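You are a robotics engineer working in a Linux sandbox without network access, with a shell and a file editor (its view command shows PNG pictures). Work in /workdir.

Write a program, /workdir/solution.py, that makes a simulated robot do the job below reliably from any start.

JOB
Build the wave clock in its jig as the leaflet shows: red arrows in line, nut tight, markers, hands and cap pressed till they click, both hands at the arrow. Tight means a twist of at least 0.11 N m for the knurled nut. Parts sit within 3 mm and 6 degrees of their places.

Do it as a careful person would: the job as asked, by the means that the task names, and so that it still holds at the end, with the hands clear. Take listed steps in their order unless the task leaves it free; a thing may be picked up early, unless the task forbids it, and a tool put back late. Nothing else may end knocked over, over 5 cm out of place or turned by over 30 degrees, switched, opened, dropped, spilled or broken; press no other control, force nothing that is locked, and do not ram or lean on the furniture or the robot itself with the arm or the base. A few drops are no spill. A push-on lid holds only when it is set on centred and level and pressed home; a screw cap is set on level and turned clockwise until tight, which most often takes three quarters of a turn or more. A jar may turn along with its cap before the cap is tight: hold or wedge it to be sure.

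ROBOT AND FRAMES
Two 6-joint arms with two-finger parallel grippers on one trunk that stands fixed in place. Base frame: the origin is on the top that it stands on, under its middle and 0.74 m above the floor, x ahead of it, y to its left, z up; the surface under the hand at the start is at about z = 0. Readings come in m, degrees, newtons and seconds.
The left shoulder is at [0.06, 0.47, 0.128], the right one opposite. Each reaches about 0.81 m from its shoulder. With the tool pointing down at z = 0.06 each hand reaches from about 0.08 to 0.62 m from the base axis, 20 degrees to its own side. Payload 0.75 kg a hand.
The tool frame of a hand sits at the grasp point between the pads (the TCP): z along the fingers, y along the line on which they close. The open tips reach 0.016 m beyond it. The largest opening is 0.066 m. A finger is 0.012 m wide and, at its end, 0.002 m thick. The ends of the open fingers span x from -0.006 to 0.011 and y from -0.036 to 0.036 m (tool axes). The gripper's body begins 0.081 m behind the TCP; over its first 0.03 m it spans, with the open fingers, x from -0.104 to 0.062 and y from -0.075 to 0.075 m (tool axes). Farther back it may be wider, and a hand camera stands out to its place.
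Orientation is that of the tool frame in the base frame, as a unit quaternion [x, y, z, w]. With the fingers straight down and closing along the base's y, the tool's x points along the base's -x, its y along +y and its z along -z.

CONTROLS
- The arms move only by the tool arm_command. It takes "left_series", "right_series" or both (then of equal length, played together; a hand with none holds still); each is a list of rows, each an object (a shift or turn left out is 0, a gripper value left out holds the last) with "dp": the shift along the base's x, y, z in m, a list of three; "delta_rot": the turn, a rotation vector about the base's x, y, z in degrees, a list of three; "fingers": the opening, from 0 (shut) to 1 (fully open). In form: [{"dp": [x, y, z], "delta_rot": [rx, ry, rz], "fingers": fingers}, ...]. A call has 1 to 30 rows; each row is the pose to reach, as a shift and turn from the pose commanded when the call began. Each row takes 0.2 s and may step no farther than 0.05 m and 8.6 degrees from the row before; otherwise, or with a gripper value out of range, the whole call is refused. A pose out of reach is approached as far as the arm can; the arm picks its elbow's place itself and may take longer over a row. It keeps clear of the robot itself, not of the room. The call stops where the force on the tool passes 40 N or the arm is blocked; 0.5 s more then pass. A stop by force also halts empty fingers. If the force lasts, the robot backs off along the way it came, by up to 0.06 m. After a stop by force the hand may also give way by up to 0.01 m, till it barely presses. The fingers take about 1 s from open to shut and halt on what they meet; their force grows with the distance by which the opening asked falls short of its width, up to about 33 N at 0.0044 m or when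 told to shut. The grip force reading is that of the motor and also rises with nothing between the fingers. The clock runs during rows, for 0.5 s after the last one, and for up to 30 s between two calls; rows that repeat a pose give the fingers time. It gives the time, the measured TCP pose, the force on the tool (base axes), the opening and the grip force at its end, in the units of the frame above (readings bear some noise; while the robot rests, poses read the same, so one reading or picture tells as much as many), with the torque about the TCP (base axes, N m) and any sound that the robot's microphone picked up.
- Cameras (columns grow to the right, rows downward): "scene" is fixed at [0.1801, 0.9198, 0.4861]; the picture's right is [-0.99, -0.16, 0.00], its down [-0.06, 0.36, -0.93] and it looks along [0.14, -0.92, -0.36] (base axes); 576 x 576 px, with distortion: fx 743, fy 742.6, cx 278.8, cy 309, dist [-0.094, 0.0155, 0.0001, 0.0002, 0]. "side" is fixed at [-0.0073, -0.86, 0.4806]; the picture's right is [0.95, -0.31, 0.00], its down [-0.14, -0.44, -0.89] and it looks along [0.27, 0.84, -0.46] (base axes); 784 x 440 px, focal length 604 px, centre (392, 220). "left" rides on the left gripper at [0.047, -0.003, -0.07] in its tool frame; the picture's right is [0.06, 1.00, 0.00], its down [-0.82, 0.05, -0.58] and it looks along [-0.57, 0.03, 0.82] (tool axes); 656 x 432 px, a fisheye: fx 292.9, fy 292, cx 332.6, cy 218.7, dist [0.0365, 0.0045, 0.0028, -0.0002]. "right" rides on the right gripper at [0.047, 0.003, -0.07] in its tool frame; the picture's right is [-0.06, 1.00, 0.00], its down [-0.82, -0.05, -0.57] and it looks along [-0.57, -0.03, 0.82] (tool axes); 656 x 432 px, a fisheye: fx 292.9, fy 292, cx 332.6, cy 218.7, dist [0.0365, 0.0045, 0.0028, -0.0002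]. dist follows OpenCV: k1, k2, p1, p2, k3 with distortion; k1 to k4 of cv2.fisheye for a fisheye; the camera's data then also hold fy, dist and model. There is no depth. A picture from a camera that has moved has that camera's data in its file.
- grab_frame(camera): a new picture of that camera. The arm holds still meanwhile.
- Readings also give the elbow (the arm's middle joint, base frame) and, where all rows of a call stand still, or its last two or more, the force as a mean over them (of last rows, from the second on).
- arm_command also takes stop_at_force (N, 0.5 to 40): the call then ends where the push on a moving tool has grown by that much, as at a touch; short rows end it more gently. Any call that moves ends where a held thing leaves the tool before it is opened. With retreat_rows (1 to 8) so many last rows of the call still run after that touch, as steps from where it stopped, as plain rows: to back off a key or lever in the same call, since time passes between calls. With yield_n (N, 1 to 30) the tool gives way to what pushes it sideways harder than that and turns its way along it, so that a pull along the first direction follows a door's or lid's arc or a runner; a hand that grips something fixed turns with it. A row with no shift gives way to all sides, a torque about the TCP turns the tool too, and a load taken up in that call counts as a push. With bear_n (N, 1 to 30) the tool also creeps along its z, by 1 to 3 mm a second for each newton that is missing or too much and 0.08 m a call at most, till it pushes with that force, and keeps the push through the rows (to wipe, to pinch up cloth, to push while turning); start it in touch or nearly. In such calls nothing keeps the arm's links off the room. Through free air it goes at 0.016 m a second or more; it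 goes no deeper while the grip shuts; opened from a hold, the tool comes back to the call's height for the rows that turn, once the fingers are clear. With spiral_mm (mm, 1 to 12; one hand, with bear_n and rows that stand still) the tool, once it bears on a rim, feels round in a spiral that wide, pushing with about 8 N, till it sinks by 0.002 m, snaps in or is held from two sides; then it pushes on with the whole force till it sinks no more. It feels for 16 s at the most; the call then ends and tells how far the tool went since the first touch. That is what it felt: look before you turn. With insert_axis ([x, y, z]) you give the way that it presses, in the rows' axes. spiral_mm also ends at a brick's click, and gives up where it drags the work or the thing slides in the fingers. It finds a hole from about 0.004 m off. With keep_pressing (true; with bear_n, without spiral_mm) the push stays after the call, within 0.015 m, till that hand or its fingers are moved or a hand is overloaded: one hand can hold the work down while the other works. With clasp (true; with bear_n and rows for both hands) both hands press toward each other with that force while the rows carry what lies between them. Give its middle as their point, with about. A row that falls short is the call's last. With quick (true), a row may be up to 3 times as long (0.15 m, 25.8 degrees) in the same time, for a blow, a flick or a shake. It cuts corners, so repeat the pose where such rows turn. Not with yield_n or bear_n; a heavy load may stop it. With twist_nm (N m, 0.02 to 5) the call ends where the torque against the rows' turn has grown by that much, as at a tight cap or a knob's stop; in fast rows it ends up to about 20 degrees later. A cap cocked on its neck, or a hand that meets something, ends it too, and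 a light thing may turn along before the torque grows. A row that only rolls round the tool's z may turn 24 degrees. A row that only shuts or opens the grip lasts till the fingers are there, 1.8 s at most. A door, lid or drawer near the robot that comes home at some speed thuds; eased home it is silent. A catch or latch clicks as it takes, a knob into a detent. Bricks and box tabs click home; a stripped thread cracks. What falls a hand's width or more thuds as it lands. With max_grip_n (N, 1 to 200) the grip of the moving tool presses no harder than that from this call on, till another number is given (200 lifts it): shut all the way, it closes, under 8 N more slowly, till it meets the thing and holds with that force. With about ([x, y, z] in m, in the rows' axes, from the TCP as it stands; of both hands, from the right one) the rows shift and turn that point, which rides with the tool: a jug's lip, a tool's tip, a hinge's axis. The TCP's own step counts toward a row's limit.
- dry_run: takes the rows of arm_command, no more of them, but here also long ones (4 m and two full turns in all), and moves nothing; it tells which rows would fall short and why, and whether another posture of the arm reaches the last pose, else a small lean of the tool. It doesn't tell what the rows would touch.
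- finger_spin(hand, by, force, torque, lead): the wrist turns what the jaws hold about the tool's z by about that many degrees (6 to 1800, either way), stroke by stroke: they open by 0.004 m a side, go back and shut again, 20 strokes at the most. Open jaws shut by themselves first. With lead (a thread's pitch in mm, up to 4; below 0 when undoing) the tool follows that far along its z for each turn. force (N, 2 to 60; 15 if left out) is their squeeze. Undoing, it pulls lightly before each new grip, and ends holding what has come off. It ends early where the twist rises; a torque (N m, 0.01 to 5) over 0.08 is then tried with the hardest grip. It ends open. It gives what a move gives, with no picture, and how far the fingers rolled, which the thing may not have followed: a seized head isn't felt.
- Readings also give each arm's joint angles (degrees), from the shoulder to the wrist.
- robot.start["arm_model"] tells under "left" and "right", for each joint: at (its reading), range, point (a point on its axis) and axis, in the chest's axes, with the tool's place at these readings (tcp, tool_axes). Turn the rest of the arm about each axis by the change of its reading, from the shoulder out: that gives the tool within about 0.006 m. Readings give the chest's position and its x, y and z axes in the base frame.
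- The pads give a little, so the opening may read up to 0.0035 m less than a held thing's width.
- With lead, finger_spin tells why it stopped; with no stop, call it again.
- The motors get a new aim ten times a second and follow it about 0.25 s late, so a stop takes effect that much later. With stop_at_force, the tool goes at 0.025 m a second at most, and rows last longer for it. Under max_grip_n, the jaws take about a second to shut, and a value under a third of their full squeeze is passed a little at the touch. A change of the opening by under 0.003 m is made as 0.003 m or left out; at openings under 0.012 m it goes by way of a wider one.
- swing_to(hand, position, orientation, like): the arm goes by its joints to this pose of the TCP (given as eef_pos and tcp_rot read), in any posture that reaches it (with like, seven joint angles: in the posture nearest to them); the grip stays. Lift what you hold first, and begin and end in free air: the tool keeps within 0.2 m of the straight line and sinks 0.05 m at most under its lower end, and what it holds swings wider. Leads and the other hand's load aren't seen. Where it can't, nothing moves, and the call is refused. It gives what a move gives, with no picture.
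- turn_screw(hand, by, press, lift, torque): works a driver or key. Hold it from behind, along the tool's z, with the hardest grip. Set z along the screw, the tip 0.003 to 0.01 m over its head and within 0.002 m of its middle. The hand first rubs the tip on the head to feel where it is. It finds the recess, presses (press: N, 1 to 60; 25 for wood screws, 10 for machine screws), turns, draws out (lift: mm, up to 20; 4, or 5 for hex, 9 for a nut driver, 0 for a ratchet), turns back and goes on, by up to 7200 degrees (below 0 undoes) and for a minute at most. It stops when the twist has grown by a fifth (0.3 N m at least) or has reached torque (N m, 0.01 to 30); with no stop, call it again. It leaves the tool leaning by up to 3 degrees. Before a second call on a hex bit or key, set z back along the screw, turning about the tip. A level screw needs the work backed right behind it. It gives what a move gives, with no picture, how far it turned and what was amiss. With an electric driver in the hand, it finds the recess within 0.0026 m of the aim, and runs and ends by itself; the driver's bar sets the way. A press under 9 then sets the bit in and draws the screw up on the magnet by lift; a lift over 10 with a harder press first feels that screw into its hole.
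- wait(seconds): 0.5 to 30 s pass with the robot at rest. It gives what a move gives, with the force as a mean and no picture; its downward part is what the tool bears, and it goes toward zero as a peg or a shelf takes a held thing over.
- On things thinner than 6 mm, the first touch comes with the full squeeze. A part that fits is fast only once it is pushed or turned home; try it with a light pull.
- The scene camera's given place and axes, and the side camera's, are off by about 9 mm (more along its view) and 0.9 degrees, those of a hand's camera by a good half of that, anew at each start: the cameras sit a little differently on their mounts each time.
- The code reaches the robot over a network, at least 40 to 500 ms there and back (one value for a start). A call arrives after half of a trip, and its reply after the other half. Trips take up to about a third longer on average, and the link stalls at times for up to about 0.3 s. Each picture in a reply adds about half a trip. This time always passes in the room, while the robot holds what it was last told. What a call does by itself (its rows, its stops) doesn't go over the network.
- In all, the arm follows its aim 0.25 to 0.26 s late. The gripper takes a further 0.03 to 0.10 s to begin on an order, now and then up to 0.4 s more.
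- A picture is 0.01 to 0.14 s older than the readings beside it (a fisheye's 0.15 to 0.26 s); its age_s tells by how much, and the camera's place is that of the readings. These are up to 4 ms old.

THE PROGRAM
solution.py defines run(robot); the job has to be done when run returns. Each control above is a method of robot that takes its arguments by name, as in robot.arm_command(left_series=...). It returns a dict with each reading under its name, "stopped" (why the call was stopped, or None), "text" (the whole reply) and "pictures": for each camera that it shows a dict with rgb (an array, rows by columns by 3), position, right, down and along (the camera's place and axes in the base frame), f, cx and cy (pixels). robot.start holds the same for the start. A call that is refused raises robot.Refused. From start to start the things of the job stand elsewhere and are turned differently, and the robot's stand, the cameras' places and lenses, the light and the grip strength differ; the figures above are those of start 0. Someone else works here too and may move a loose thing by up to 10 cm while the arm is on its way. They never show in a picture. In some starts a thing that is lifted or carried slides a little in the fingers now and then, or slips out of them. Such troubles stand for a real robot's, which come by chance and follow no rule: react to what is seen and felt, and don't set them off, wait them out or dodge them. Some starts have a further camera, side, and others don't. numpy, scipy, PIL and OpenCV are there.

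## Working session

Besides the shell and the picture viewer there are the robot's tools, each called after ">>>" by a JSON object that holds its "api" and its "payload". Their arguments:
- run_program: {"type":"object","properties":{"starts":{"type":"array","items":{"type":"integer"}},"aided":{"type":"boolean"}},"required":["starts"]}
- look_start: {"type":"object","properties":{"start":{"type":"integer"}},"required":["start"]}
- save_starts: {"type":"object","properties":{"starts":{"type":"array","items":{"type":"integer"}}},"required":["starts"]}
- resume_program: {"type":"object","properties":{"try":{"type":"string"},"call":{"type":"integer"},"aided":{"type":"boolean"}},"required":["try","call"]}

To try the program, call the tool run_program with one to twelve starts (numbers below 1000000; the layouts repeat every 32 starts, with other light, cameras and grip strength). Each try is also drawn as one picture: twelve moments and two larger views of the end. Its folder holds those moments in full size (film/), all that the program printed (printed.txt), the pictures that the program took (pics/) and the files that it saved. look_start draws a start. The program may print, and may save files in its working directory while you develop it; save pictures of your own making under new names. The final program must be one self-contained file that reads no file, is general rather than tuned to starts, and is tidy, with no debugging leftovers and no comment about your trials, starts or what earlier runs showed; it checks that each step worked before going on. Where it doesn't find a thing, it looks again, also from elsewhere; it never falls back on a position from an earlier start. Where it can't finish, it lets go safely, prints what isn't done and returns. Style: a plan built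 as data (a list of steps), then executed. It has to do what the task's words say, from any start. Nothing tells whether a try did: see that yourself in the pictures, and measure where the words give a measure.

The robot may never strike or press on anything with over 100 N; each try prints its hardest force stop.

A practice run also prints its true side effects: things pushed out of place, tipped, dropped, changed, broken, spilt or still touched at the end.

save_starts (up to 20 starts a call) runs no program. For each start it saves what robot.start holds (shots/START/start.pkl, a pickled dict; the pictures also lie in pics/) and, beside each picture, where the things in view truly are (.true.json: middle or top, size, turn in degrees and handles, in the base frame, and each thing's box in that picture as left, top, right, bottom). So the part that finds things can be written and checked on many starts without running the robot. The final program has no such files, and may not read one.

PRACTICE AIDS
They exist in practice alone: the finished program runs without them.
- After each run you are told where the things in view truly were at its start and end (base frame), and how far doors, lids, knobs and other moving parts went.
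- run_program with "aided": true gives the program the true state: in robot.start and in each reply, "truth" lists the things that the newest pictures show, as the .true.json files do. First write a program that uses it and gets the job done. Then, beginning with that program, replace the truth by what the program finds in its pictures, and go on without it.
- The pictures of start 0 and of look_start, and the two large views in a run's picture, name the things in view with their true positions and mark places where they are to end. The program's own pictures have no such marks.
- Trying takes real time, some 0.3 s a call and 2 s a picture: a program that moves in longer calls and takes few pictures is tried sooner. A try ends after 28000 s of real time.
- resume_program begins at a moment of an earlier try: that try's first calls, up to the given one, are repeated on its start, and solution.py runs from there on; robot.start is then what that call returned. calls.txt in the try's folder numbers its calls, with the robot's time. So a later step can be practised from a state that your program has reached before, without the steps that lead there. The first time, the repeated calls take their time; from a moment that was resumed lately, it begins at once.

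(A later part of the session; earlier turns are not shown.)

```bash
cd /workdir; cat src/k_job.py
```

```text
# ---------------------------------------------------------------- the job

MOVEMENT_TOP, SHOULDER_TOP, PIN_TOP = (POCKET_FLOOR + z for z in (0.016, 0.032, 0.0545))
FACE = POST_TOP + DIAL_THICKNESS
DIAL = Kind('dial', 'steel', DIAL_THICKNESS, DIAL_THICKNESS, [drum(2000 * DIAL_RADIUS, -6, 0)[k::4] for k in range(4)])
DIAL_LEAN = 6.5
# The dial's rim is gripped at one of so many places, a notch apart.
NOTCHES, NOTCH = 72, 5.0
PRESSES = (12, 20, 26, 31)
NUT_SEAT, NUT_TWIST = FACE + BRASS.height, 0.22
# For the parts that click on to the shaft: the heights at which they may first catch, meet their own spindle and are home.
SPINDLES = {HOUR: (0.0795, 0.0715, 0.0637), MINUTE: (PIN_TOP, 0.0795, 0.0722), CAP: (PIN_TOP, PIN_TOP, 0.0801)}
MARKER_ORDER = (12, 3, 6, 9, 1, 2, 4, 5, 7, 8, 10, 11)
ATTEMPTS = 6


def drawn_back(tool):
    return tool.shifted(-0.048 * unit(tool.R[:, 2] * [1, 1, 0]))


class Job(Handler):
    """The leaflet's steps. Each raises Setback unless it has seen or felt that it worked."""
    clock_base = 'jig'

    def fitted(self, kind):
        return next(part for part in self.parts if part.kind is kind and part.fitted)

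    def on_shaft(self, z):
        """The pose on the shaft at a height, facing the arrows."""
        base, jig = self.places[self.clock_base], self.places['jig']
        return level([*(base if self.clock_base == 'dial' else self.fitted(MOVEMENT).pose).p[:2], z], jig.yaw + wrap(base.yaw - jig.yaw) / 2)

    def fetch_for_shaft(self, kind, z):
        return self.fetch(kind, self.clock_base, self.places[self.clock_base].inverse() @ self.on_shaft(z))

    def record(self, part, pose):
        part.pose, part.fitted = pose, True
        self.parts.append(part)

    def take_in_bench(self):
        self.survey(KIT, self.scenes())
        for picture in self.cal.pictures:
            picture.forget()

    def fit_movement(self):
        """Dips one corner into the pocket, slides it against the walls and lays the movement flat."""
        arm = self.fetch(MOVEMENT, 'jig', level(Z * (POCKET_FLOOR + 0.0015)))
        self.deliver(arm, 0.025)
        part, held, seat = arm.load.part, arm.load.held, self.places['jig'] @ level(Z * POCKET_FLOOR)
        corner = np.array([-0.028, -0.028 * SENSE[arm.side], 0])
        inward = seat.R @ unit(-corner)

        def tool(tipped, inset):
            return seat.turned(np.cross(inward, Z) * 5.5 * tipped, seat(corner)).shifted(inward * inset + Z * 0.0005) @ held.inverse()

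        for _ in range(3):
            arm.settle(tool(1, 0.004).shifted(Z * 0.011), 0.0008, 0.003)
            arm.go(tool(1, 0.004), step=0.003, free=False)
            arm.follow([arm.yielding(tool(1, 0.004 - 0.0065 * k), -k * (inward + Z), held(corner)) for k in (0.25, 0.5, 0.75, 1, 1)], free=False)
            arm.follow([arm.yielding(tool(1 - k, -0.002), -0.6 * inward - (1 + 3 * k) * Z, held.p) for k in (0.2, 0.4, 0.6, 0.8, 1, 1)], free=False)
            if (arm.pose @ held).p[2] < POCKET_FLOOR + 0.004:
                break
            arm.go(arm.pose.shifted(Z * 0.012), step=0.006, free=False)
            self.deliver(arm, 0.025)
            held, seat = arm.load.held, self.places['jig'] @ level(Z * POCKET_FLOOR)
        else:
            raise Setback('the movement does not go into the pocket')
        arm.go(arm.pose, free=False)
        self.let_go(arm, 0.04)
        part.pose = seat
        self.parts.append(part)
        views = list(map(self.view, self.close_views(seat(Z * 0.02), 0.18, arm)))
        fits = [fit_part(SHAFT, seat.shifted(Z * lift), (2, 2, 3, 3, 3, 0.01), views) for lift in (0, 0.005)]
        part.pose = max(fits, key=lambda fit: fit.count).pose
        if max(fit.support for fit in fits) < 0.5 or abs(part.pose.p[2] - POCKET_FLOOR) > 0.002 or part.pose.tilt > 2.5:
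            raise Setback('the movement does not lie flat in the pocket')
        part.pose, part.fitted = fit_part(SHAFT, level([*part.pose.p[:2], POCKET_FLOOR], seat.yaw), (1, 1, 0.5, 0.01, 0.01, 0.01), views, 0.002).pose, True

    def thread(self, kind, z):
        """Lowers a part over the shaft to the height z and lets go of it there."""
        arm = self.fetch_for_shaft(kind, z)
        part, tool = arm.load.part, self.deliver(arm, PIN_TOP + 0.014 - z)
        arm.settle(tool.shifted(Z * (PIN_TOP + 0.005 - z)), 0.0006, 0.0015)
        arm.go(tool.shifted(Z * 0.004), step=0.005, free=False)
        arm.lower(tool, 0.004)
        self.check_grip(arm)
        if arm.pose.p[2] - tool.p[2] > 0.004:
            raise Setback(f'the {kind.name} does not go over the shaft')
        self.let_go(arm, 0.015)
        self.record(part, self.on_shaft(z))

    def tamp(self, kind, seat):
        """Presses a washer down round the shaft, which also tells how high it sits."""
        washer = self.fitted(kind)
        washer.pose = self.on_shaft(seat)
        if self.press(washer.pose(Z * kind.height), 0.013, [4], 0.014, [self.fitted(MOVEMENT)]) > 0.003:
            raise Setback(f'the {kind.name} does not sit on its seat')

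    def clear_jig(self):
        """Takes away the loose parts that the dial would cover."""
        jig = self.places['jig'].p
        self.take_stock(list(self.looks(self.right, jig, 0.24, 4 if any(map(self.missing, KIT)) else 2, VIEWS, 20)), jig, DIAL_RADIUS + 0.04)
        for _ in range(10):
            for arm in self.arms.values():
                if arm.load:
                    self.set_down(arm)
            covered = [part for part in self.loose() if norm((part.middle - jig)[:2]) < DIAL_RADIUS + 0.025]
            if not covered:
                return
            if self.inspect(covered[0]):
                self.restage(covered[0])
        raise Setback('the jig could not be cleared')

    def dial_over_seat(self, held, height):
        """The left tool's pose that holds the dial at a height over its seat, its far side leaning down."""
        tool = self.on_shaft(FACE) @ held.inverse()
        return tool.turned(np.cross(Z, unit(tool.R[:, 2])) * DIAL_LEAN, self.on_shaft(FACE).p).shifted(Z * height)

    def dial_carry(self, tool, held):
        """The tool poses that carry the dial from its stand to above its seat."""
        start, end = tool.shifted(Z * 0.08) @ held, self.dial_over_seat(held, 0.06) @ held
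        return [start.towards(end, part) @ held.inverse() for part in (0, 0.25, 0.5, 0.75, 1)]

    def room_along(self, poses, low):
        """How much room the open left hand has on its way through these poses; nearness to a joint's end counts as lack of room too."""
        arm = self.left
        if not all(map(arm.reaches, poses)):
            return -1.0
        q = np.array([arm.joints(pose) for pose in poses])
        if np.abs(np.diff(q, axis=0)).max() > 55:
            return -1.0
        room = min((q[:, 2].min() - 30) / 1000, (163 - q[:, 2].max()) / 700, (np.abs(q[:, 4]).min() - 10) / 700,
                   (JOINT_RANGE[:, 1] - q).min() / 400, (q - JOINT_RANGE[:, 0]).min() / 400)
        for pose, joints in zip(poses, q):
            if room > 0:
                room = min(room, self.headroom(arm, pose) - 0.008, gap(low, pose(hand_points(FULL_OPENING))), gap(low, *limb_balls(self.cal, 'left', joints)))
        return room

    def rim_grips(self):
        """For each way of pinching the dial's rim, and notch by notch round it: the left tool's pose, the dial's pose in it, and the room here and at the jig."""
        dial, low = self.places['dial'], self.solids(['dial'])[1:]
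        for skew, roll in itertools.product((0, 15, -15, 30, -30, 45, -45), (90, -90)):
            first = Pose(dial.p + 0.092 * X + Z * 0.0205, attitude(180 + skew, 80, roll))
            tools = [first.turned(Z * NOTCH * k, dial.p) for k in range(NOTCHES)]
            helds = [tool.inverse() @ dial.shifted(Z * 0.0235).turned(unit(np.cross(Z, tool.R[:, 2])) * 10, tool.p) for tool in tools]
            ends = [self.dial_over_seat(held, 0.011) for held in helds]
            here = [self.room_along([tool, drawn_back(tool)], [solid for solid in low if solid is not self.stand]) for tool in tools]
            there = [self.room_along([end, drawn_back(end)], low) for end in ends]
            yield tools, helds, np.minimum(here, 0.016) - abs(skew) / 15000, np.minimum(there, 0.016) - abs(skew) / 15000

    def best_carry(self, grips, notches):
        """The room, the tool's pose and the dial's pose in it for the best way to the jig once the dial has been turned by so many notches."""
        low, rim, best = self.solids(['dial'])[1:], np.vstack(DIAL.solids), (0.0, None, None)
        options = [(min(here[k], there[(k - notches) % NOTCHES]), tools[k], helds[(k - notches) % NOTCHES]) for tools, helds, here, there in grips for k in range(NOTCHES)]
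        for room, tool, held in sorted(options, key=lambda option: -option[0]):
            if room <= best[0]:
                break
            poses = self.dial_carry(tool, held)
            room = min(room, self.room_along(poses, low), *(gap(self.tall_solids(), (pose @ held)(rim)) for pose in poses))
            if room > best[0]:
                best = room, tool, held
        return best

    def plan_dial_move(self):
        """The left tool's pose at the dial's rim, the dial's pose in it, and by how much to turn the dial where it lies; 0 if it can go to the jig as it is."""
        grips, best, wanted = list(self.rim_grips()), (-1.0, None), 0
        for notches in sorted(range(-NOTCHES // 2, NOTCHES // 2), key=abs):
            toll = 0.003 * bool(notches) + 0.0002 * abs(notches)
            if 0.012 - toll > best[0]:
                room, tool, held = self.best_carry(grips, notches)
                if tool and min(room, 0.012) - toll > best[0]:
                    best, wanted = (min(room, 0.012) - toll, (tool, held, 0)), notches
        if wanted:
            best = (0.0, None)
            for (tools, helds, here, _), k, count in itertools.product(grips, range(NOTCHES), range(1, abs(wanted) + 1)):
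                room = here.take(k + np.sign(wanted) * np.arange(count + 1), mode='wrap').min()
                if room > 0 and min(room, 0.012) * count ** 0.5 > best[0]:
                    best = min(room, 0.012) * count ** 0.5, (tools[k], helds[k], np.sign(wanted) * count * NOTCH)
        if not best[1]:
            raise Setback('the left hand finds no way to take the dial to the jig')
        return best[1]

    def pinch_dial(self, tool, held):
        """Slides the open left hand over the dial's rim and shuts it, which lifts that side."""
        arm, dial = self.left, self.places['dial']
        self.travel(arm, drawn_back(tool).shifted(Z * 0.03), opening=FULL_OPENING, rest=STILL)
        seen = fit_shape(dial_shape, dial, (2, 2, 0.3, 0.1, 0.1, 1.5), [self.view(arm.look())])
        if seen.support < 0.25 or norm(seen.pose.p - dial.p) > 0.006:
            raise Setback('the dial is no longer where it was seen')
        arm.settle(drawn_back(tool), 0.001, 0.0015)
        arm.go(tool, step=0.01, free=False)
        arm.fingers(0, 8, max_grip_n=200)
        if not 0.003 < arm.width < 0.009:
            self.release_dial(dial)
            raise Setback('the dial was not gripped')
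        arm.load, arm.doubt = Load(Part(DIAL, self.places.pop('dial')), held, 'jig', Pose(), origin=tool), 1.0

    def take_dial(self):
        """Takes the dial to above the jig. Where the wrist cannot turn it far enough on the way, it is first turned on its stand."""
        arm = self.left
        for _ in range(6):
            if not self.refit('dial', self.close_views(self.places['dial'].p, 0.2, arm)):
                self.find_again('dial')
            dial, (tool, held, angle) = self.places['dial'], self.plan_dial_move()
            self.pinch_dial(tool, held)
            if not angle:
                return arm.go(*self.dial_carry(tool, held), step=0.02)
            arc = [tool.turned(Z * angle * part, dial.p) for part in (0, 0.5, 1)]
            arm.go(*(pose.shifted(Z * 0.02) for pose in arc), step=0.01)
            arm.settle(arc[-1].shifted(Z * 0.02), 0.0015, 0.003)
            arm.go(arc[-1], step=0.005, free=False)
            self.release_dial(dial.turned(Z * angle))
        raise Setback('the dial could not be turned on its stand')

    def release_dial(self, pose):
        """Lowers the dial's near rim on the opening finger, so that it comes to lie at the pose, and draws the hand back."""
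        arm = self.left
        for opening in (0.012, 0.024, 0.038, 0.052, FULL_OPENING):
            arm.fingers(opening, 2)
        arm.load, self.places['dial'] = None, pose
        arm.go(drawn_back(arm.pose), step=0.01, free=False)

    def sight_dial(self, starts, pictures, reach):
        """The dial's pose, level or not, as the pictures show it near the first of these poses that fits."""
        shape, views = partial(dial_shape, centre=False), list(map(self.view, pictures))
        for start in starts:
            fit = fit_shape(shape, fit_shape(shape, start, (6, 6, 6, 3, 3, 4), views, reach).pose, (2, 2, 2, 1, 1, 3), views, 0.004)
            if fit.support > 0.5:
                return fit.pose
        raise Setback('the dial is not where it should be')

    def lay_dial(self):
        """The left hand holds the dial by its rim; the right camera guides it over the shaft and on to the posts."""
        left, right, load = self.left, self.right, self.left.load
        left.settle(self.dial_over_seat(load.held, 0.06), 0.003, 0.003)
        self.check_grip(left)
        in_the_way = [pillar(centre - Z * 0.08, 0.12, 0.16) for centre in (*limb_balls(self.cal, 'left', left.q)[0], left.pose(-Z * 0.06))]
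        viewpoints = self.viewpoints(right, self.on_shaft(PIN_TOP).p, 0.21, [(pitch, roll, 0) for pitch in (0, 12, -12, 24) for roll in (0, 60, -60)])
        viewpoint = next((pose for pose in viewpoints if gap(in_the_way, pose(hand_points(FULL_OPENING))) > 0.01 and pose.p[2] > 0.16), None)
        if viewpoint is None:
            raise Setback('the right camera cannot watch the dial')
        right.go(right.pose.shifted(Z * max(0, viewpoint.p[2] - right.pose.p[2])), viewpoint, rest=STILL)
        for height, within in ((0.06, 0.01), (0.042, 0.001), (0.0165, 0.0005)):
            for _ in range(6):
                left.go(self.dial_over_seat(load.held, height), step=0.007, rest=STILL, free=height > 0.02)
                swivels = [(left.pose @ load.held).turned(Z * angle, left.pose(PINCH)) for angle in (0, 7, -7, 14, -14, 21, -21, 28, -28)]
                seen = self.sight_dial(swivels, [right.look()], 0.012 if height > 0.05 else 0.004)
                load.held = left.pose.inverse() @ seen
                if norm((seen(-Z * 0.003) - self.on_shaft(0).p)[:2]) < within:
                    break
        left.go(self.dial_over_seat(load.held, 0.0095), step=0.003, rest=STILL, free=False)
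        self.release_dial(self.on_shaft(FACE))
        self.travel(left, REST['left'], alone=False)

    def dial_is_home(self):
        """Looks whether the dial lies flat on the posts, over the shaft, with its arrow in line."""
        seat = self.on_shaft(FACE)
        if self.left.load or norm(self.places['dial'].p - seat.p) > 0.05:
            return False
        seen = self.sight_dial([seat.turned(Z * yaw) for yaw in (0, 6, -6, 12, -12)], self.close_views(seat.p, 0.2, self.right), 0.008)
        self.places['dial'] = level([*seen.p[:2], FACE], seen.yaw)
        return abs(seen.p[2] - FACE) < 0.002 and seen.tilt < 1.5 and abs(wrap(seen.yaw - seat.yaw)) < 3

    def fit_dial(self):
        if not self.left.load and 'dial' not in self.places:
            raise Setback('the dial has been dropped')
        if not self.dial_is_home():
            if not self.left.load:
                self.take_dial()
            self.lay_dial()
            if not self.dial_is_home():
                raise Setback('the dial does not lie right on its posts')
        self.clock_base = 'dial'
        self.fitted(MOVEMENT).pose = self.on_shaft(POCKET_FLOOR)

    def see(self, kind, seat, arm=None):
        """How a part that should have this pose on the dial shows in close views."""
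        pictures = self.close_views(seat.p, 0.17 if kind in POINTED else 0.15, arm)
        self.refit('dial', pictures)
        starts = [seat.shifted(Z * lift).turned(Z * yaw) for lift in (-0.003, 0, 0.003, 0.007) for yaw in ((0, 7, -7, 15, -15) if kind in POINTED else (0,))]
        return best_fit(kind, starts, (1.5, 1.5, 3, 1, 1, 4 if kind in POINTED else 0.01), list(map(self.view, pictures)))

    def nut_holds(self, arm):
        """Turns the gripped nut on by small steps; tells whether it took the full twist twice running."""
        twists = []
        while len(twists) < 3 or (len(twists) < 12 and max(twists[-2:]) > 0.08):
            arm.send([arm.command.turned(arm.command.R[:, 2] * roll, arm.command(PINCH)) for roll in (1.5, 3, 3, 3, 3)])
            twists.append(arm.twist)
            if len(twists) > 1 and min(twists[-2:]) > NUT_TWIST:
                return True
        return False

    def tighten_nut(self):
        """Runs the nut down stroke by stroke, bearing on it so that the clock stays still, until it takes the twist."""
        nut, arm = self.fitted(NUT), self.left
        nut.pose = level(self.see(NUT, nut.pose, arm).pose.p)
        yaw, opening = bearing(nut.pose.p - SHOULDER['left']), opening_for(NUT)

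        def tool(roll, push=0):
            R = attitude(yaw, 0, roll)
            return arm.yielding(Pose([*nut.pose.p[:2], max(nut.pose.p[2] + 0.0015, NUT_SEAT + 0.0022)] - R @ PINCH, R), -Z * push, PINCH)

        for _ in range(24):
            if norm(arm.pose(PINCH) - nut.pose.p) > 0.02:
                self.travel(arm, tool(-120).shifted(Z * 0.03), opening=opening)
                arm.settle(tool(-120).shifted(Z * 0.012), 0.001, 0.002)
            arm.go(tool(-120), step=0.005)
            arm.settle(tool(-120), 0.001, 0.001, 4)
            arm.fingers(0, 4, max_grip_n=200)
            arm.follow([tool(-120, 6)], free=False)
            arm.follow([tool(roll, 6) for roll in np.linspace(-112, 88, 26)] + [tool(88, 4)], free=False, twist_nm=0.07)
            tight, width = (arm.cut_short or arm.twist > 0.1) and self.nut_holds(arm), arm.width
            arm.follow([arm.pose], opening, free=False)
            if abs(width - NUT.width) > 0.004:
                raise Setback('the fingers have lost the nut')
            nut.pose.p[2] = max(NUT_SEAT, nut.pose.p[2] - 0.00045)
            if tight:
                break
        else:
            raise Setback('the nut does not get tight')
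        arm.go(arm.pose.shifted(Z * 0.035), step=0.01, free=False)
        nut.pose = self.on_shaft(NUT_SEAT)
        if self.see(NUT, nut.pose, arm).pose.p[2] > NUT_SEAT + 0.002:
            raise Setback('the nut is not down on its washer')
        self.check_arrows()

    def check_arrows(self):
        if abs(wrap(self.places['dial'].yaw - self.places['jig'].yaw)) > 5:
            raise Setback('the red arrows are not in line')

    def push_in(self, arm, clear, rim, entry):
        """Lowers the load, feels for the way in and presses it home.

        Heights above its goal: at clear it is free, at rim it may first catch, and below entry it is in its seat.
        """
        load, tool, clicks = arm.load, self.aim(arm), sum(self.clicks)
        kind, at = load.part.kind, load.held.p

        def clicked():
            return sum(self.clicks) > clicks

        def miss():
            return (arm.pose @ load.held).p - (self.places[load.base] @ load.goal).p

        def centred(within=0.002):
            return norm(miss()[:2]) < within

        for _ in range(4):
            arm.settle(tool.shifted(Z * clear), 0.0004, 0.0012, 8)
            arm.go(tool.shifted(Z * (rim - 0.002)), step=0.0015 if kind.peg else 0.003, free=False)
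            if miss()[2] < rim - 0.0015 or centred(0.0013):
                break
        if kind.peg:
            arm.push(tool.shifted(Z * (entry - 0.003)), (2, 4, 4, 4), at)
        for number in range(1 if kind.peg else 3):
            if clicked() or (miss()[2] < entry - 0.0015 and (kind.peg or number)) or (number and not centred()):
                break
            arm.send([arm.command] * 5, bear_n=10, spiral_mm=3 if kind.peg else 2, insert_axis=[0, 0, -1])
        if not clicked():
            forces = PRESSES if miss()[2] < entry and centred() else PRESSES[:1]
            self.bear(arm, Pose([*arm.pose.p[:2], tool.p[2]], tool.R), at, forces, tool.p[2] - 0.0015)
            arm.push(Pose(arm.pose.p, tool.R), (8, 5, 3, 3), at)
        self.check_grip(arm)
        if not clicked():
            self.measure_load(arm, arm.look())
            if miss()[2] > entry - 0.001 or not centred():
                raise Setback(f'the {kind.name} does not find its way in')
        self.let_go(arm)
        self.record(load.part, self.places[load.base] @ load.goal)

    def press_home(self):
        """Presses on the push-fit parts with the fingertips, the latest first, until there has been a click for each.

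        A part that neither clicks nor is felt at its proper height counts as loose again.
        """
        parts = [part for part in self.parts if part.fitted and part.kind in PUSH_FITS]
        for part in parts[::-1]:
            if sum(self.clicks) < len(parts) and (part.kind.peg or part is parts[-1]):
                height = self.press(part.pose(Z * part.kind.height), 0.008 * (part.kind in HANDS), PRESSES)
                if sum(self.clicks) < len(parts) and abs(height) > 0.0015:
                    part.pose, part.fitted = part.pose.shifted(Z * max(height, 0)), False
                    raise Setback(f'the {part.kind.name} has not clicked home')
        if sum(self.clicks) < len(parts):
            print('All parts are felt to be home, though one was not heard to click.')
        self.clicks[:] = [len(parts)]

    def vacant(self, kind, seat):
        return not any(part.fitted and part.kind is kind and norm(part.pose.p - seat.p) < 0.01 for part in self.parts)

    def fit_markers(self, hours):
        """Sees to it that there is a marker clicked in at each of these hours."""
        for hour in hours:
            kind, seat = SMALL if hour % 3 else LARGE, level(dial_hole(hour))
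            if self.vacant(kind, self.places['dial'] @ seat):
                arm = self.fetch(kind, 'dial', seat)
                self.deliver(arm, 0.02)
                self.push_in(arm, kind.peg + 0.0025, kind.peg, kind.peg)
        self.press_home()

    def fit_on_shaft(self, kind):
        """Presses a hand or the cap on to its spindle, and sees that it sits and points right."""
        rim, entry, seat = SPINDLES[kind]
        self.fit_markers(MARKER_ORDER)
        if self.vacant(kind, self.on_shaft(seat)):
            arm = self.fetch_for_shaft(kind, seat)
            self.deliver(arm, PIN_TOP + 0.014 - seat)
            self.push_in(arm, PIN_TOP + 0.004 - seat, rim - seat, entry - seat)
        self.press_home()
        seen = self.see(kind, self.on_shaft(seat))
        if seen.support < 0.3 or norm(seen.pose.p - self.on_shaft(seat).p) > 0.004:
            raise Setback(f'the {kind.name} is not seen on the shaft')
        if kind in HANDS and abs(wrap(seen.pose.yaw - self.places['dial'].yaw)) > 6:
            raise Setback(f'the {kind.name} does not point at the arrow')

    def check_clock(self):
        """Looks the finished clock over."""
        pictures = list(self.looks(self.left, self.on_shaft(FACE).p, 0.22, 3, CLOSE_VIEWS, 20))
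        if not self.refit('dial', pictures):
            raise Setback('the dial is not seen in its place')
        self.check_arrows()
        for part in (part for part in self.parts if part.kind in (MINUTE, CAP)):
            fit = fit_part(part.kind, part.pose, (1, 1, 1.5, 0.5, 0.5, 2), list(map(self.view, pictures)))
            if fit.support < 0.3 or norm(fit.pose.p - part.pose.p) > 0.003 or (part.kind is MINUTE and abs(wrap(fit.pose.yaw - self.places['dial'].yaw)) > 5):
                raise Setback(f'the {part.kind.name} is not seen in its place')

    def back_off(self, arm):
        """Draws a hand away from what it may be touching; its load it keeps."""
        if arm.load and arm.width < arm.load.part.kind.width - 0.005:
            arm.load = None
        if gap(self.solids(), arm.pose(hand_points(arm.width))) < 0.02:
            if not arm.load:
                arm.fingers(min(FULL_OPENING, arm.width + 0.011))
            arm.go(drawn_back(arm.pose) if arm.pose.tilt < 115 and not arm.load else arm.pose.shifted(Z * 0.03), step=0.008, free=False)

    def recover(self):
        """After a setback, brings both hands clear, gives up a grip that keeps failing and looks for whatever has got lost."""
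        for arm in self.arms.values():
            with suppress(Setback):
                self.back_off(arm)
            if arm.load and arm.load.part.kind is not DIAL:
                arm.load.setbacks += 1
                if arm.load.setbacks > 1:
                    self.put_back(arm)
        lost = list(filter(self.missing, KIT))
        if lost and self.parts and not any(arm.load for arm in self.arms.values()):
            self.survey(lost)

    def put_back(self, arm):
        """Returns the load to where it was taken from."""
        part, origin = arm.load.part, arm.load.origin
        if part.kind is DIAL:
            arm.go(*self.dial_carry(origin, arm.load.held)[::-1], origin, step=0.015, free=False)
            self.release_dial(part.pose)
        else:
            self.travel(arm, origin.shifted(Z * 0.02))
            arm.settle(origin.shifted(Z * 0.008), 0.0007, 0.0015)
            arm.lower(origin, 0.002)
            self.let_go(arm)
            self.parts.append(part)

    def stand_down(self):
        """Lets go of everything and takes both arms away from the work."""
        for arm in sorted(self.arms.values(), key=lambda arm: bool(arm.load)):
            with suppress(Setback):
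                self.back_off(arm)
                if arm.load:
                    self.put_back(arm)
                self.travel(arm, REST[arm.side], alone=False, opening=FULL_OPENING)

    def attempt(self, action):
        """Carries out one step, trying again after a setback; tells whether it worked."""
        for number in range(ATTEMPTS):
            try:
                if number:
                    self.recover()
                action()
                return True
            except Setback as setback:
                print(f'Setback: {setback}.')
        return False

    def plan(self):
        """The steps, in the leaflet's order, each as a name and an action."""
        steps = [('cameras placed against the fingers', self.learn_fingers),
                 ('left arm calibrated', self.calibrate_left),
                 ('right arm calibrated', self.calibrate_right),
                 ('parts found', self.take_in_bench),
                 ('movement in the pocket', self.fit_movement),
                 ('rubber washer on the shaft', partial(self.thread, RUBBER, MOVEMENT_TOP + 0.006)),
                 ('rubber washer down', partial(self.tamp, RUBBER, MOVEMENT_TOP)),
                 ('room for the dial', self.clear_jig),
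                 ('dial on the posts, arrows in line', self.fit_dial),
                 ('brass washer on the shaft', partial(self.thread, BRASS, FACE + 0.006)),
                 ('brass washer down', partial(self.tamp, BRASS, FACE)),
                 ('nut on the shaft', partial(self.thread, NUT, SHOULDER_TOP)),
                 ('nut tight', self.tighten_nut)]
        steps += [(f'marker clicked in at {hour}', partial(self.fit_markers, MARKER_ORDER[:k + 1])) for k, hour in enumerate(MARKER_ORDER)]
        steps += [(f'{kind.name} clicked on', partial(self.fit_on_shaft, kind)) for kind in (HOUR, MINUTE, CAP)]
        return steps + [('clock looked over', self.check_clock)]


def run(robot):
    job = Job(robot)
    steps = job.plan()
    try:
        while steps and job.attempt(steps[0][1]):
            steps.pop(0)
    finally:
        job.stand_down()
    print('Not done: ' + '; '.join(name for name, _ in steps) + '.' if steps else 'The clock is built.')
```

```bash
cd /workdir; cat src/j_handling.py
```

```text
# ---------------------------------------------------------------- taking and carrying parts

DEPTHS = (0.006, 0.0045, 0.0035, 0.0025, 0.0015, 0.0005, -0.0005)
# The room that a hand should keep at its sides and below it: what is wished for first, what just suffices last.
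MARGINS = ((0.003, 0.0009), (0.0007, 0.0009), (0.0007, -0.0001))
SPINS = [level([0, 0, 0], yaw) for yaw in range(0, 360, 15)]


def hold(kind, pitch, depth, yaw=0.0):
    """A part's pose in the tool's frame when the fingertips reach depth beyond its middle."""
    R = attitude(yaw, pitch)
    return Pose(Z * kind.height / 2 - R @ [PAD_MIDDLE, 0, TIP - depth], R).inverse()


def grip_yaws(kind, final):
    """From which sides a part may be gripped. A clock hand's blade is kept off the fingers, and for fitting also square to them."""
    if kind in HANDS:
        return (0, 165, 180, 195) if final else (*range(-45, 46, 15), *range(135, 226, 15))
    return (0, 90, 180, 270) if kind is MOVEMENT else (0,)


def spun(kind, pose):
    """The poses that are all the same to a part."""
    return [pose] if kind in POINTED else [pose @ spin for spin in SPINS]


def opening_for(kind):
    return min(FULL_OPENING, kind.width + 0.013)


def strain(arm, tool, most_lean=46.0):
    """How awkward a pose near a surface is for an arm; infinite if it will not do."""
    lean = np.degrees(np.arccos(np.clip(-tool.R[2, 2], -1, 1)))
    q = arm.joints(tool) if lean < most_lean and abs(tool.R[2, 1]) < 0.12 else None
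    if not in_range(q) or q[2] < 42 or max(abs(q[3]), abs(q[5])) > 150:
        return np.inf
    return (lean / 20) ** 2 + (max(0, 68 - q[2]) / 14) ** 2 + (q[3] / 60) ** 2 + (max(0, 40 - abs(q[4])) / 12) ** 2 + (q[5] / 100) ** 2


@dataclass
class Load:
    """What a hand holds: the part, its pose in the tool's frame, its goal in the frame of the place named base, and the tool's pose when it took it."""
    part: Part
    held: Pose
    base: str
    goal: Pose
    final: bool = True
    origin: Pose = None
    setbacks: int = 0

    def points(self):
        return self.held(np.vstack([solid[::len(solid) // 16 + 1] for solid in self.part.kind.solids]))


class Handler(Stock):
    """Takes parts from wherever they lie and brings them to where they are wanted."""

    def fits_in(self, tool, opening, solids, aside, below):
        """Whether the hand keeps these margins from the solids."""
        points = hand_points(opening)
        return gap(solids, tool.shifted(Z * aside)(points), 0.04 * (TIP - points[:, 2])) > aside + below

    def deepest_grips(self, arm, ranked, grip, solids, aside, below):
        """For each depth of grip, the least awkward of the ranked poses of a part at which the hand fits in, open and shut."""
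        kind, best = grip.args[0], {}
        depths = [depth for depth in DEPTHS[::-1] if depth + kind.height / 2 > 0.0009]
        for cost, pose in ranked:
            if self.headroom(arm, pose @ grip(0.003).inverse()) < 0.012:
                continue
            for depth in (depth for depth in depths if depth not in best):
                tool = pose @ grip(depth).inverse()
                if not self.fits_in(tool, opening_for(kind), solids, aside, below) or not self.fits_in(tool, kind.width - 0.002, solids, 0.0007, below):
                    break
                best[depth] = cost, pose
            if len(best) == len(depths) or (best and cost > min(best.values(), key=lambda pair: pair[0])[0] + 1.5):
                break
        return best

    def plan_move(self, part, base, goals, final=True, taken_as=None):
        """The arm, its pose at the part and the load with which a loose part is best taken to one of the goals; None if there is no way."""
        kind, place = part.kind, self.places[base]
        solids, options = self.solids([part]) + part.solids()[1:], []
        fitting_lean = 11 if kind in HANDS else 31
        for arm, pitch, yaw in itertools.product(self.arms.values(), range(-180, 180, 5), grip_yaws(kind, final)):
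            tool, ends = hold(kind, pitch, 0.003, yaw).inverse(), []
            for poses, most_lean in ((spun(kind, taken_as or part.pose), 57), ((place @ goal for goal in goals), fitting_lean if final else 57)):
                costs = ((strain(arm, pose @ tool, most_lean), pose) for pose in poses)
                ends.append(sorted((pair for pair in costs if pair[0] < np.inf), key=lambda pair: pair[0]))
                if not ends[-1]:
                    break
            else:
                options.append((ends[0][0][0] + ends[1][0][0], arm, partial(hold, kind, pitch, yaw=yaw), ends))
        options.sort(key=lambda option: option[0])
        for margins in MARGINS:
            best = (np.inf, None)
            for bound, arm, grip, (sources, targets) in options:
                if bound >= best[0] or (best[1] and bound > options[0][0] + 4):
                    break
                takes = self.deepest_grips(arm, sources, grip, solids, *margins)
                for depth, (cost, goal) in (self.deepest_grips(arm, targets, grip, solids, *margins) if takes else {}).items():
                    cost += takes[depth][0] + (DEPTHS[0] - depth) / 0.0012 if depth in takes else np.inf
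                    if cost < best[0]:
                        best = cost, (arm, takes[depth][1] @ grip(depth).inverse(), Load(part, grip(depth), base, place.inverse() @ goal, final))
            if best[1]:
                return best[1]
        return None

    def nearest_arm(self, point):
        return min(self.arms.values(), key=lambda arm: norm(point - SHOULDER[arm.side]) - 0.1 * (arm is self.right))

    def close_views(self, point, distance=0.15, arm=None):
        return list(self.looks(arm or self.nearest_arm(point), point, distance, 2, CLOSE_VIEWS, 20))

    def inspect(self, part):
        """Looks closely at a loose part and at what lies round it; tells whether it is still there, and searches nearby if not."""
        middle = part.middle
        pictures = self.close_views(middle, 0.19 if part.kind in POINTED else 0.15)
        for name in BOARDS:
            if self.on_board(name, middle) and not self.refit(name, pictures):
                self.find_again(name)
        self.take_stock(pictures, middle, 0.055)
        if self.missing(part.kind):
            self.take_stock(list(self.looks(self.nearest_arm(middle), middle, 0.27, 4, WIDE_VIEWS, 8)), middle, 0.14)
        return part in self.parts

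    def locate(self, kind, near):
        """A loose part of this kind, freshly inspected; the bench is searched if none is known."""
        for _ in range(KIT[kind] + 2):
            if not self.loose(kind):
                self.survey([kind])
            if not self.loose(kind):
                break
            part = min(self.loose(kind), key=lambda part: norm(part.middle - near))
            if self.inspect(part):
                return part
        raise Setback(f'no {kind.name} was found')

    def refit(self, name, pictures):
        """Brings a landmark's place up to date with pictures; tells whether they show it."""
        old, shape = self.places[name], SHAPES[name]
        if name == 'dial':
            taken = {hour: part for hour in HOURS for part in self.parts if norm(old(dial_hole(hour)) - part.pose.p) < 0.012}
            marked = [hour for hour, part in taken.items() if part.fitted and part.kind is SMALL]
            shape = partial(shape, hours=[hour for hour in HOURS if hour not in taken], centre=False, marked=marked)
        best = None
        for yaw in (0, 3, -3, 6, -6, 9, -9):
            fit = fit_shape(shape, old.turned(Z * yaw), (2, 2, 0.3, 0.1, 0.1, 1.5), list(map(self.view, pictures)))
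            if best is None or fit.support > best.support + 0.15:
                best = fit
            if best.support > 0.6:
                break
        if best.support < 0.4 or best.count < 25:
            return False
        self.shift(name, level([*best.pose.p[:2], old.p[2]], best.pose.yaw))
        return True

    def find_again(self, name):
        """Searches for a landmark that has been moved."""
        self.shift(name, self.find_landmark(name)[0])
        self.refit(name, self.close_views(self.places[name].p, 0.2))

    def shift(self, name, pose):
        """Puts a landmark, and what it carries, at a new pose."""
        change, self.places[name] = pose @ self.places[name].inverse(), pose
        if name == self.clock_base:
            for part in self.parts:
                part.pose = change @ part.pose if part.fitted else part.pose

    def take(self, arm, tool, load):
        """Picks up a part with the tool at the given pose, as corrected by a last look."""
        part, kind = load.part, load.part.kind
        self.travel(arm, tool.shifted(Z * 0.02), opening=opening_for(kind), rest=STILL)
        swivel = 2 if kind in POINTED or 10 < part.pose.tilt < 170 else 0.01
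        starts = [part.pose.shifted(by) for by in (0 * X, *0.003 * heading(np.arange(0, 360, 90.0)))]
        views = [self.view(arm.look())]
        fit = best_fit(kind, starts, (2, 2, 0.01, 0.01, 0.01, swivel), views, 0.003)
        if fit.support > 0.45:
            tool, part.pose = fit.pose @ part.pose.inverse() @ tool, fit.pose
        elif likeness(kind, part.pose, views) < 0.25:
            raise Setback(f'the {kind.name} is no longer where it was seen')
        arm.settle(tool.shifted(Z * 0.02), 0.001, 0.002)
        arm.go(tool, step=0.007)
        arm.settle(tool, 0.001, 0.0008, 3)
        if (tool(PINCH) - part.pose.p)[2] > max(0, kind.height - 0.0025):
            arm.go(tool.shifted(-Z * 0.001), free=False)
        self.parts.remove(part)
        if not self.grip(arm, kind, 0.0 if load.final else 0.006):
            self.let_go(arm)
            raise Setback(f'the {kind.name} was not gripped')
        load.held.p += (arm.pose.inverse() @ tool @ load.held).p * [1, 0, 1] - load.held.p * [1, 0, 1]
        arm.load, load.origin = load, tool
        arm.go(tool.shifted(Z * 0.02), step=0.008)

    def grip(self, arm, kind, askew):
        """Shuts the fingers, anew if they stay wider than the part by more than askew; tells whether they hold it."""
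        for _ in range(3):
            arm.fingers(0, 6, max_grip_n=6 if kind is RUBBER else 200)
            if arm.width < kind.width + askew:
                return arm.width > kind.width - 0.005
            arm.fingers(min(FULL_OPENING, arm.width + 0.005), 4)
        return False

    def let_go(self, arm, rise=0.025):
        """Opens the fingers, a little at first, and lifts them clear."""
        width = arm.load.part.kind.width if arm.load else arm.width
        arm.fingers(min(FULL_OPENING, width + 0.003), 2)
        arm.fingers(min(FULL_OPENING, width + 0.011), 2)
        arm.load = None
        arm.go(arm.pose.shifted(Z * rise), step=0.009, free=False)

    def check_grip(self, arm):
        kind = arm.load.part.kind
        if arm.width < kind.width - 0.005:
            arm.load = None
            raise Setback(f'the {kind.name} has slipped out of the fingers')

    def measure_load(self, arm, picture):
        """Finds how the part sits between the fingers; it may have slid or turned. Tells whether the picture shows it."""
        load, kind = arm.load, arm.load.part.kind
        self.check_grip(arm)
        up = unit(load.held.R[:, 2] * [1, 0, 1])
        frame = Pose(load.held.p, np.column_stack([np.cross(Y, up), Y, up]))
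        views = [(picture, self.cal.camera(picture).at(frame.inverse() @ self.cal.mount(arm.side)))]
        start, down = frame.inverse() @ load.held, -(arm.pose.R @ frame.R)[2]
        sigma = (0.4, 0.3, 4, 0.3, 0.4 if kind is MOVEMENT else 1.5, 5 if kind in HANDS else 0.3)
        starts = [start.shifted(down * slide).turned(Z * yaw) for slide in (0, 0.0035, 0.007, -0.0035, -0.007) for yaw in ((0, 5, -5, 10, -10) if kind in HANDS else (0,))]
        fit = best_fit(kind, starts, sigma, views, 0.003)
        if fit.support > 0.4:
            load.held = frame @ fit.pose
        return fit.support > 0.4

    def aim(self, arm):
        """The tool pose that puts the load at its goal."""
        return self.places[arm.load.base] @ arm.load.goal @ arm.load.held.inverse()

    def deliver(self, arm, above):
        """Brings the load over its goal, where both are measured once more; gives the tool pose that puts it there."""
        self.travel(arm, self.aim(arm).shifted(Z * above), rest=STILL)
        picture = arm.look()
        self.measure_load(arm, picture)
        if arm.load.base in SHAPES:
            self.refit(arm.load.base, [picture])
        return self.aim(arm)

    def set_down(self, arm):
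        """Leaves the load at its goal as a loose part."""
        part, tool = arm.load.part, self.deliver(arm, 0.02)
        arm.settle(tool.shifted(Z * 0.007), 0.0007 if arm.load.base == 'rack' else 0.003, 0.0015)
        arm.lower(tool, 0.002)
        part.pose = self.places[arm.load.base] @ arm.load.goal
        self.let_go(arm)
        self.parts.append(part)

    def occupied(self, without):
        """What a part that is laid on the table has to keep clear of."""
        return self.solids([without])[1:] + self.tall_solids() + [pillar(self.places['jig'].p, 2 * DIAL_RADIUS + 0.02, 0.06), pillar([0, 0, 0], 0.17, 1)]

    def free_spots(self, without):
        """Bare places on the table that both arms reach."""
        spots = np.array([[x, y, 0] for x in np.arange(0.04, 0.46, 0.015) for y in np.arange(-0.24, 0.25, 0.015)])
        room = np.min([solid.distance(spots + Z * 0.004) for solid in self.occupied(without)], axis=0)
        merit = 4 * np.minimum(room, 0.045) - np.maximum(0.55, np.max([norm((spots - SHOULDER[side])[:, :2]) for side in SIDES], axis=0))
        for _ in range(3):
            spot = spots[merit.argmax()]
            merit[norm(spots - spot) < 0.04] = -9
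            yield spot

    def staging_goals(self, part):
        """Where a part can be put so that it is easier to fit, best first: upright in the rack or on the table, else less tipped than it is."""
        kind, rack, tilt = part.kind, self.places['rack'], part.pose.tilt
        if kind is SMALL and (tilt > 10 or norm((part.middle - self.places['jig'].p)[:2]) < JIG_RADIUS + 0.04):
            room = {tuple(hole): min(0.06, *(norm(other.middle - rack(hole)) for other in self.parts)) for hole in RACK_HOLES}
            yield 'rack', [Pose(hole + Z * 0.0015) @ spin for hole in sorted(room, key=room.get)[-4:] if room[hole] > 0.02 for spin in SPINS]
        spots, occupied, corners = list(self.free_spots(part)), self.occupied(part), np.vstack(kind.solids)
        for wanted in {LARGE: (0, 44, 90, 108), SMALL: (0, 90, 108)}.get(kind, (0,)):
            for spot in spots if wanted < tilt + 10 else ():
                goals = [kind.resting(spot + Z * 0.0003, spin.R @ turn(Y * wanted * sign)) for spin in SPINS for sign in {1, -1 if wanted else 1}]
                yield 'table', [goal for goal in goals if gap(occupied, goal(corners)) > 0.008]

    def restage(self, part):
        """Puts a part where it is easier to fit. One that cannot be taken across its axis is at least moved, taken like a ball."""
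        ways = [(base, goals, None) for base, goals in self.staging_goals(part)]
        if part.pose.tilt > 10 and part.kind not in POINTED:
            ball = level(part.middle - Z * part.kind.height / 2)
            lift = ball.p[2] - self.floor(ball.p) + 0.001
            ways += [('table', spun(part.kind, level(spot + Z * lift)), ball) for spot in self.free_spots(part)]
        for base, goals, taken_as in ways:
            move = self.plan_move(part, base, goals, False, taken_as)
            if move:
                self.take(*move)
                return self.set_down(move[0])
        raise Setback(f'the {part.kind.name} lies where no hand can take it')

    def fetch(self, kind, base, goal):
        """The arm that holds a part of this kind such that it can be brought to the goal."""
        for arm in self.arms.values():
            if arm.load and arm.load.final:
                return arm
            if arm.load:
                self.set_down(arm)
        part = self.locate(kind, self.places[base](goal.p))
        for _ in range(4):
            move = self.plan_move(part, base, spun(kind, goal))
            if move:
                self.take(*move)
                return move[0]
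            self.restage(part)
            part = self.locate(kind, part.middle)
        raise Setback(f'no hand can bring the {kind.name} to its place')

    def tips_on(self, point, opening, without=()):
        """The arm and the tool pose with which the fingertips best rest on a point from above."""
        solids, options = self.solids(without), []
        for arm, pitch, yaw in itertools.product((arm for arm in self.arms.values() if not arm.load), range(0, 31, 6), range(0, 360, 15)):
            R = attitude(yaw, pitch)
            tool = Pose(point - R @ [0.0086 if pitch else 0.0036, 0, TIP], R)
            options.append((strain(arm, tool) + norm(arm.pose.p - tool.p) * 10 + norm(turn_of(arm.pose.R @ R.T)) / 40, arm, tool))
        for cost, arm, tool in sorted(options, key=lambda option: option[0]):
            if cost < np.inf and self.fits_in(tool.shifted(Z * 0.002), opening, solids, 0, 0.0009) and self.headroom(arm, tool) > 0.012:
                return arm, tool
        raise Setback(f'no hand can press on {point.round(3)}')

    def bear(self, arm, tool, at, forces, lowest):
        """Pushes down with one force after the other, until something snaps home or the tool has sunk to the lowest height."""
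        clicks = sum(self.clicks)
        for force in forces:
            arm.push(tool, force * np.array([0.5, 0.7, 0.85, 1, 1, 1]), at)
            if sum(self.clicks) > clicks or arm.cut_short or arm.pose.p[2] < lowest:
                return

    def press(self, point, opening, forces, above=0.012, without=()):
        """Presses down on a point with the fingertips and lifts them off again; gives how much higher they came to rest."""
        arm, tool = self.tips_on(point, opening, without)
        over, at = tool.shifted(Z * above), tool.inverse()(point)
        if norm(arm.pose.p - over.p) < 0.03 and norm(turn_of(arm.pose.R @ over.R.T)) < 10:
            arm.go(over, step=0.015)
        else:
            self.travel(arm, over)
        arm.fingers(opening, 4, max_grip_n=200)
        arm.settle(over, 0.001, 0.003)
        arm.go(tool.shifted(Z * 0.001), step=0.006, free=False)
        self.bear(arm, tool, at, forces, tool.p[2] - 0.004)
        height, here = arm.pose.p[2] - tool.p[2], Pose([*arm.pose.p[:2], tool.p[2]], tool.R)
        arm.push(here, (4, 0), at)
        arm.go(here.shifted(Z * above), step=0.01, free=False)
        return height
```

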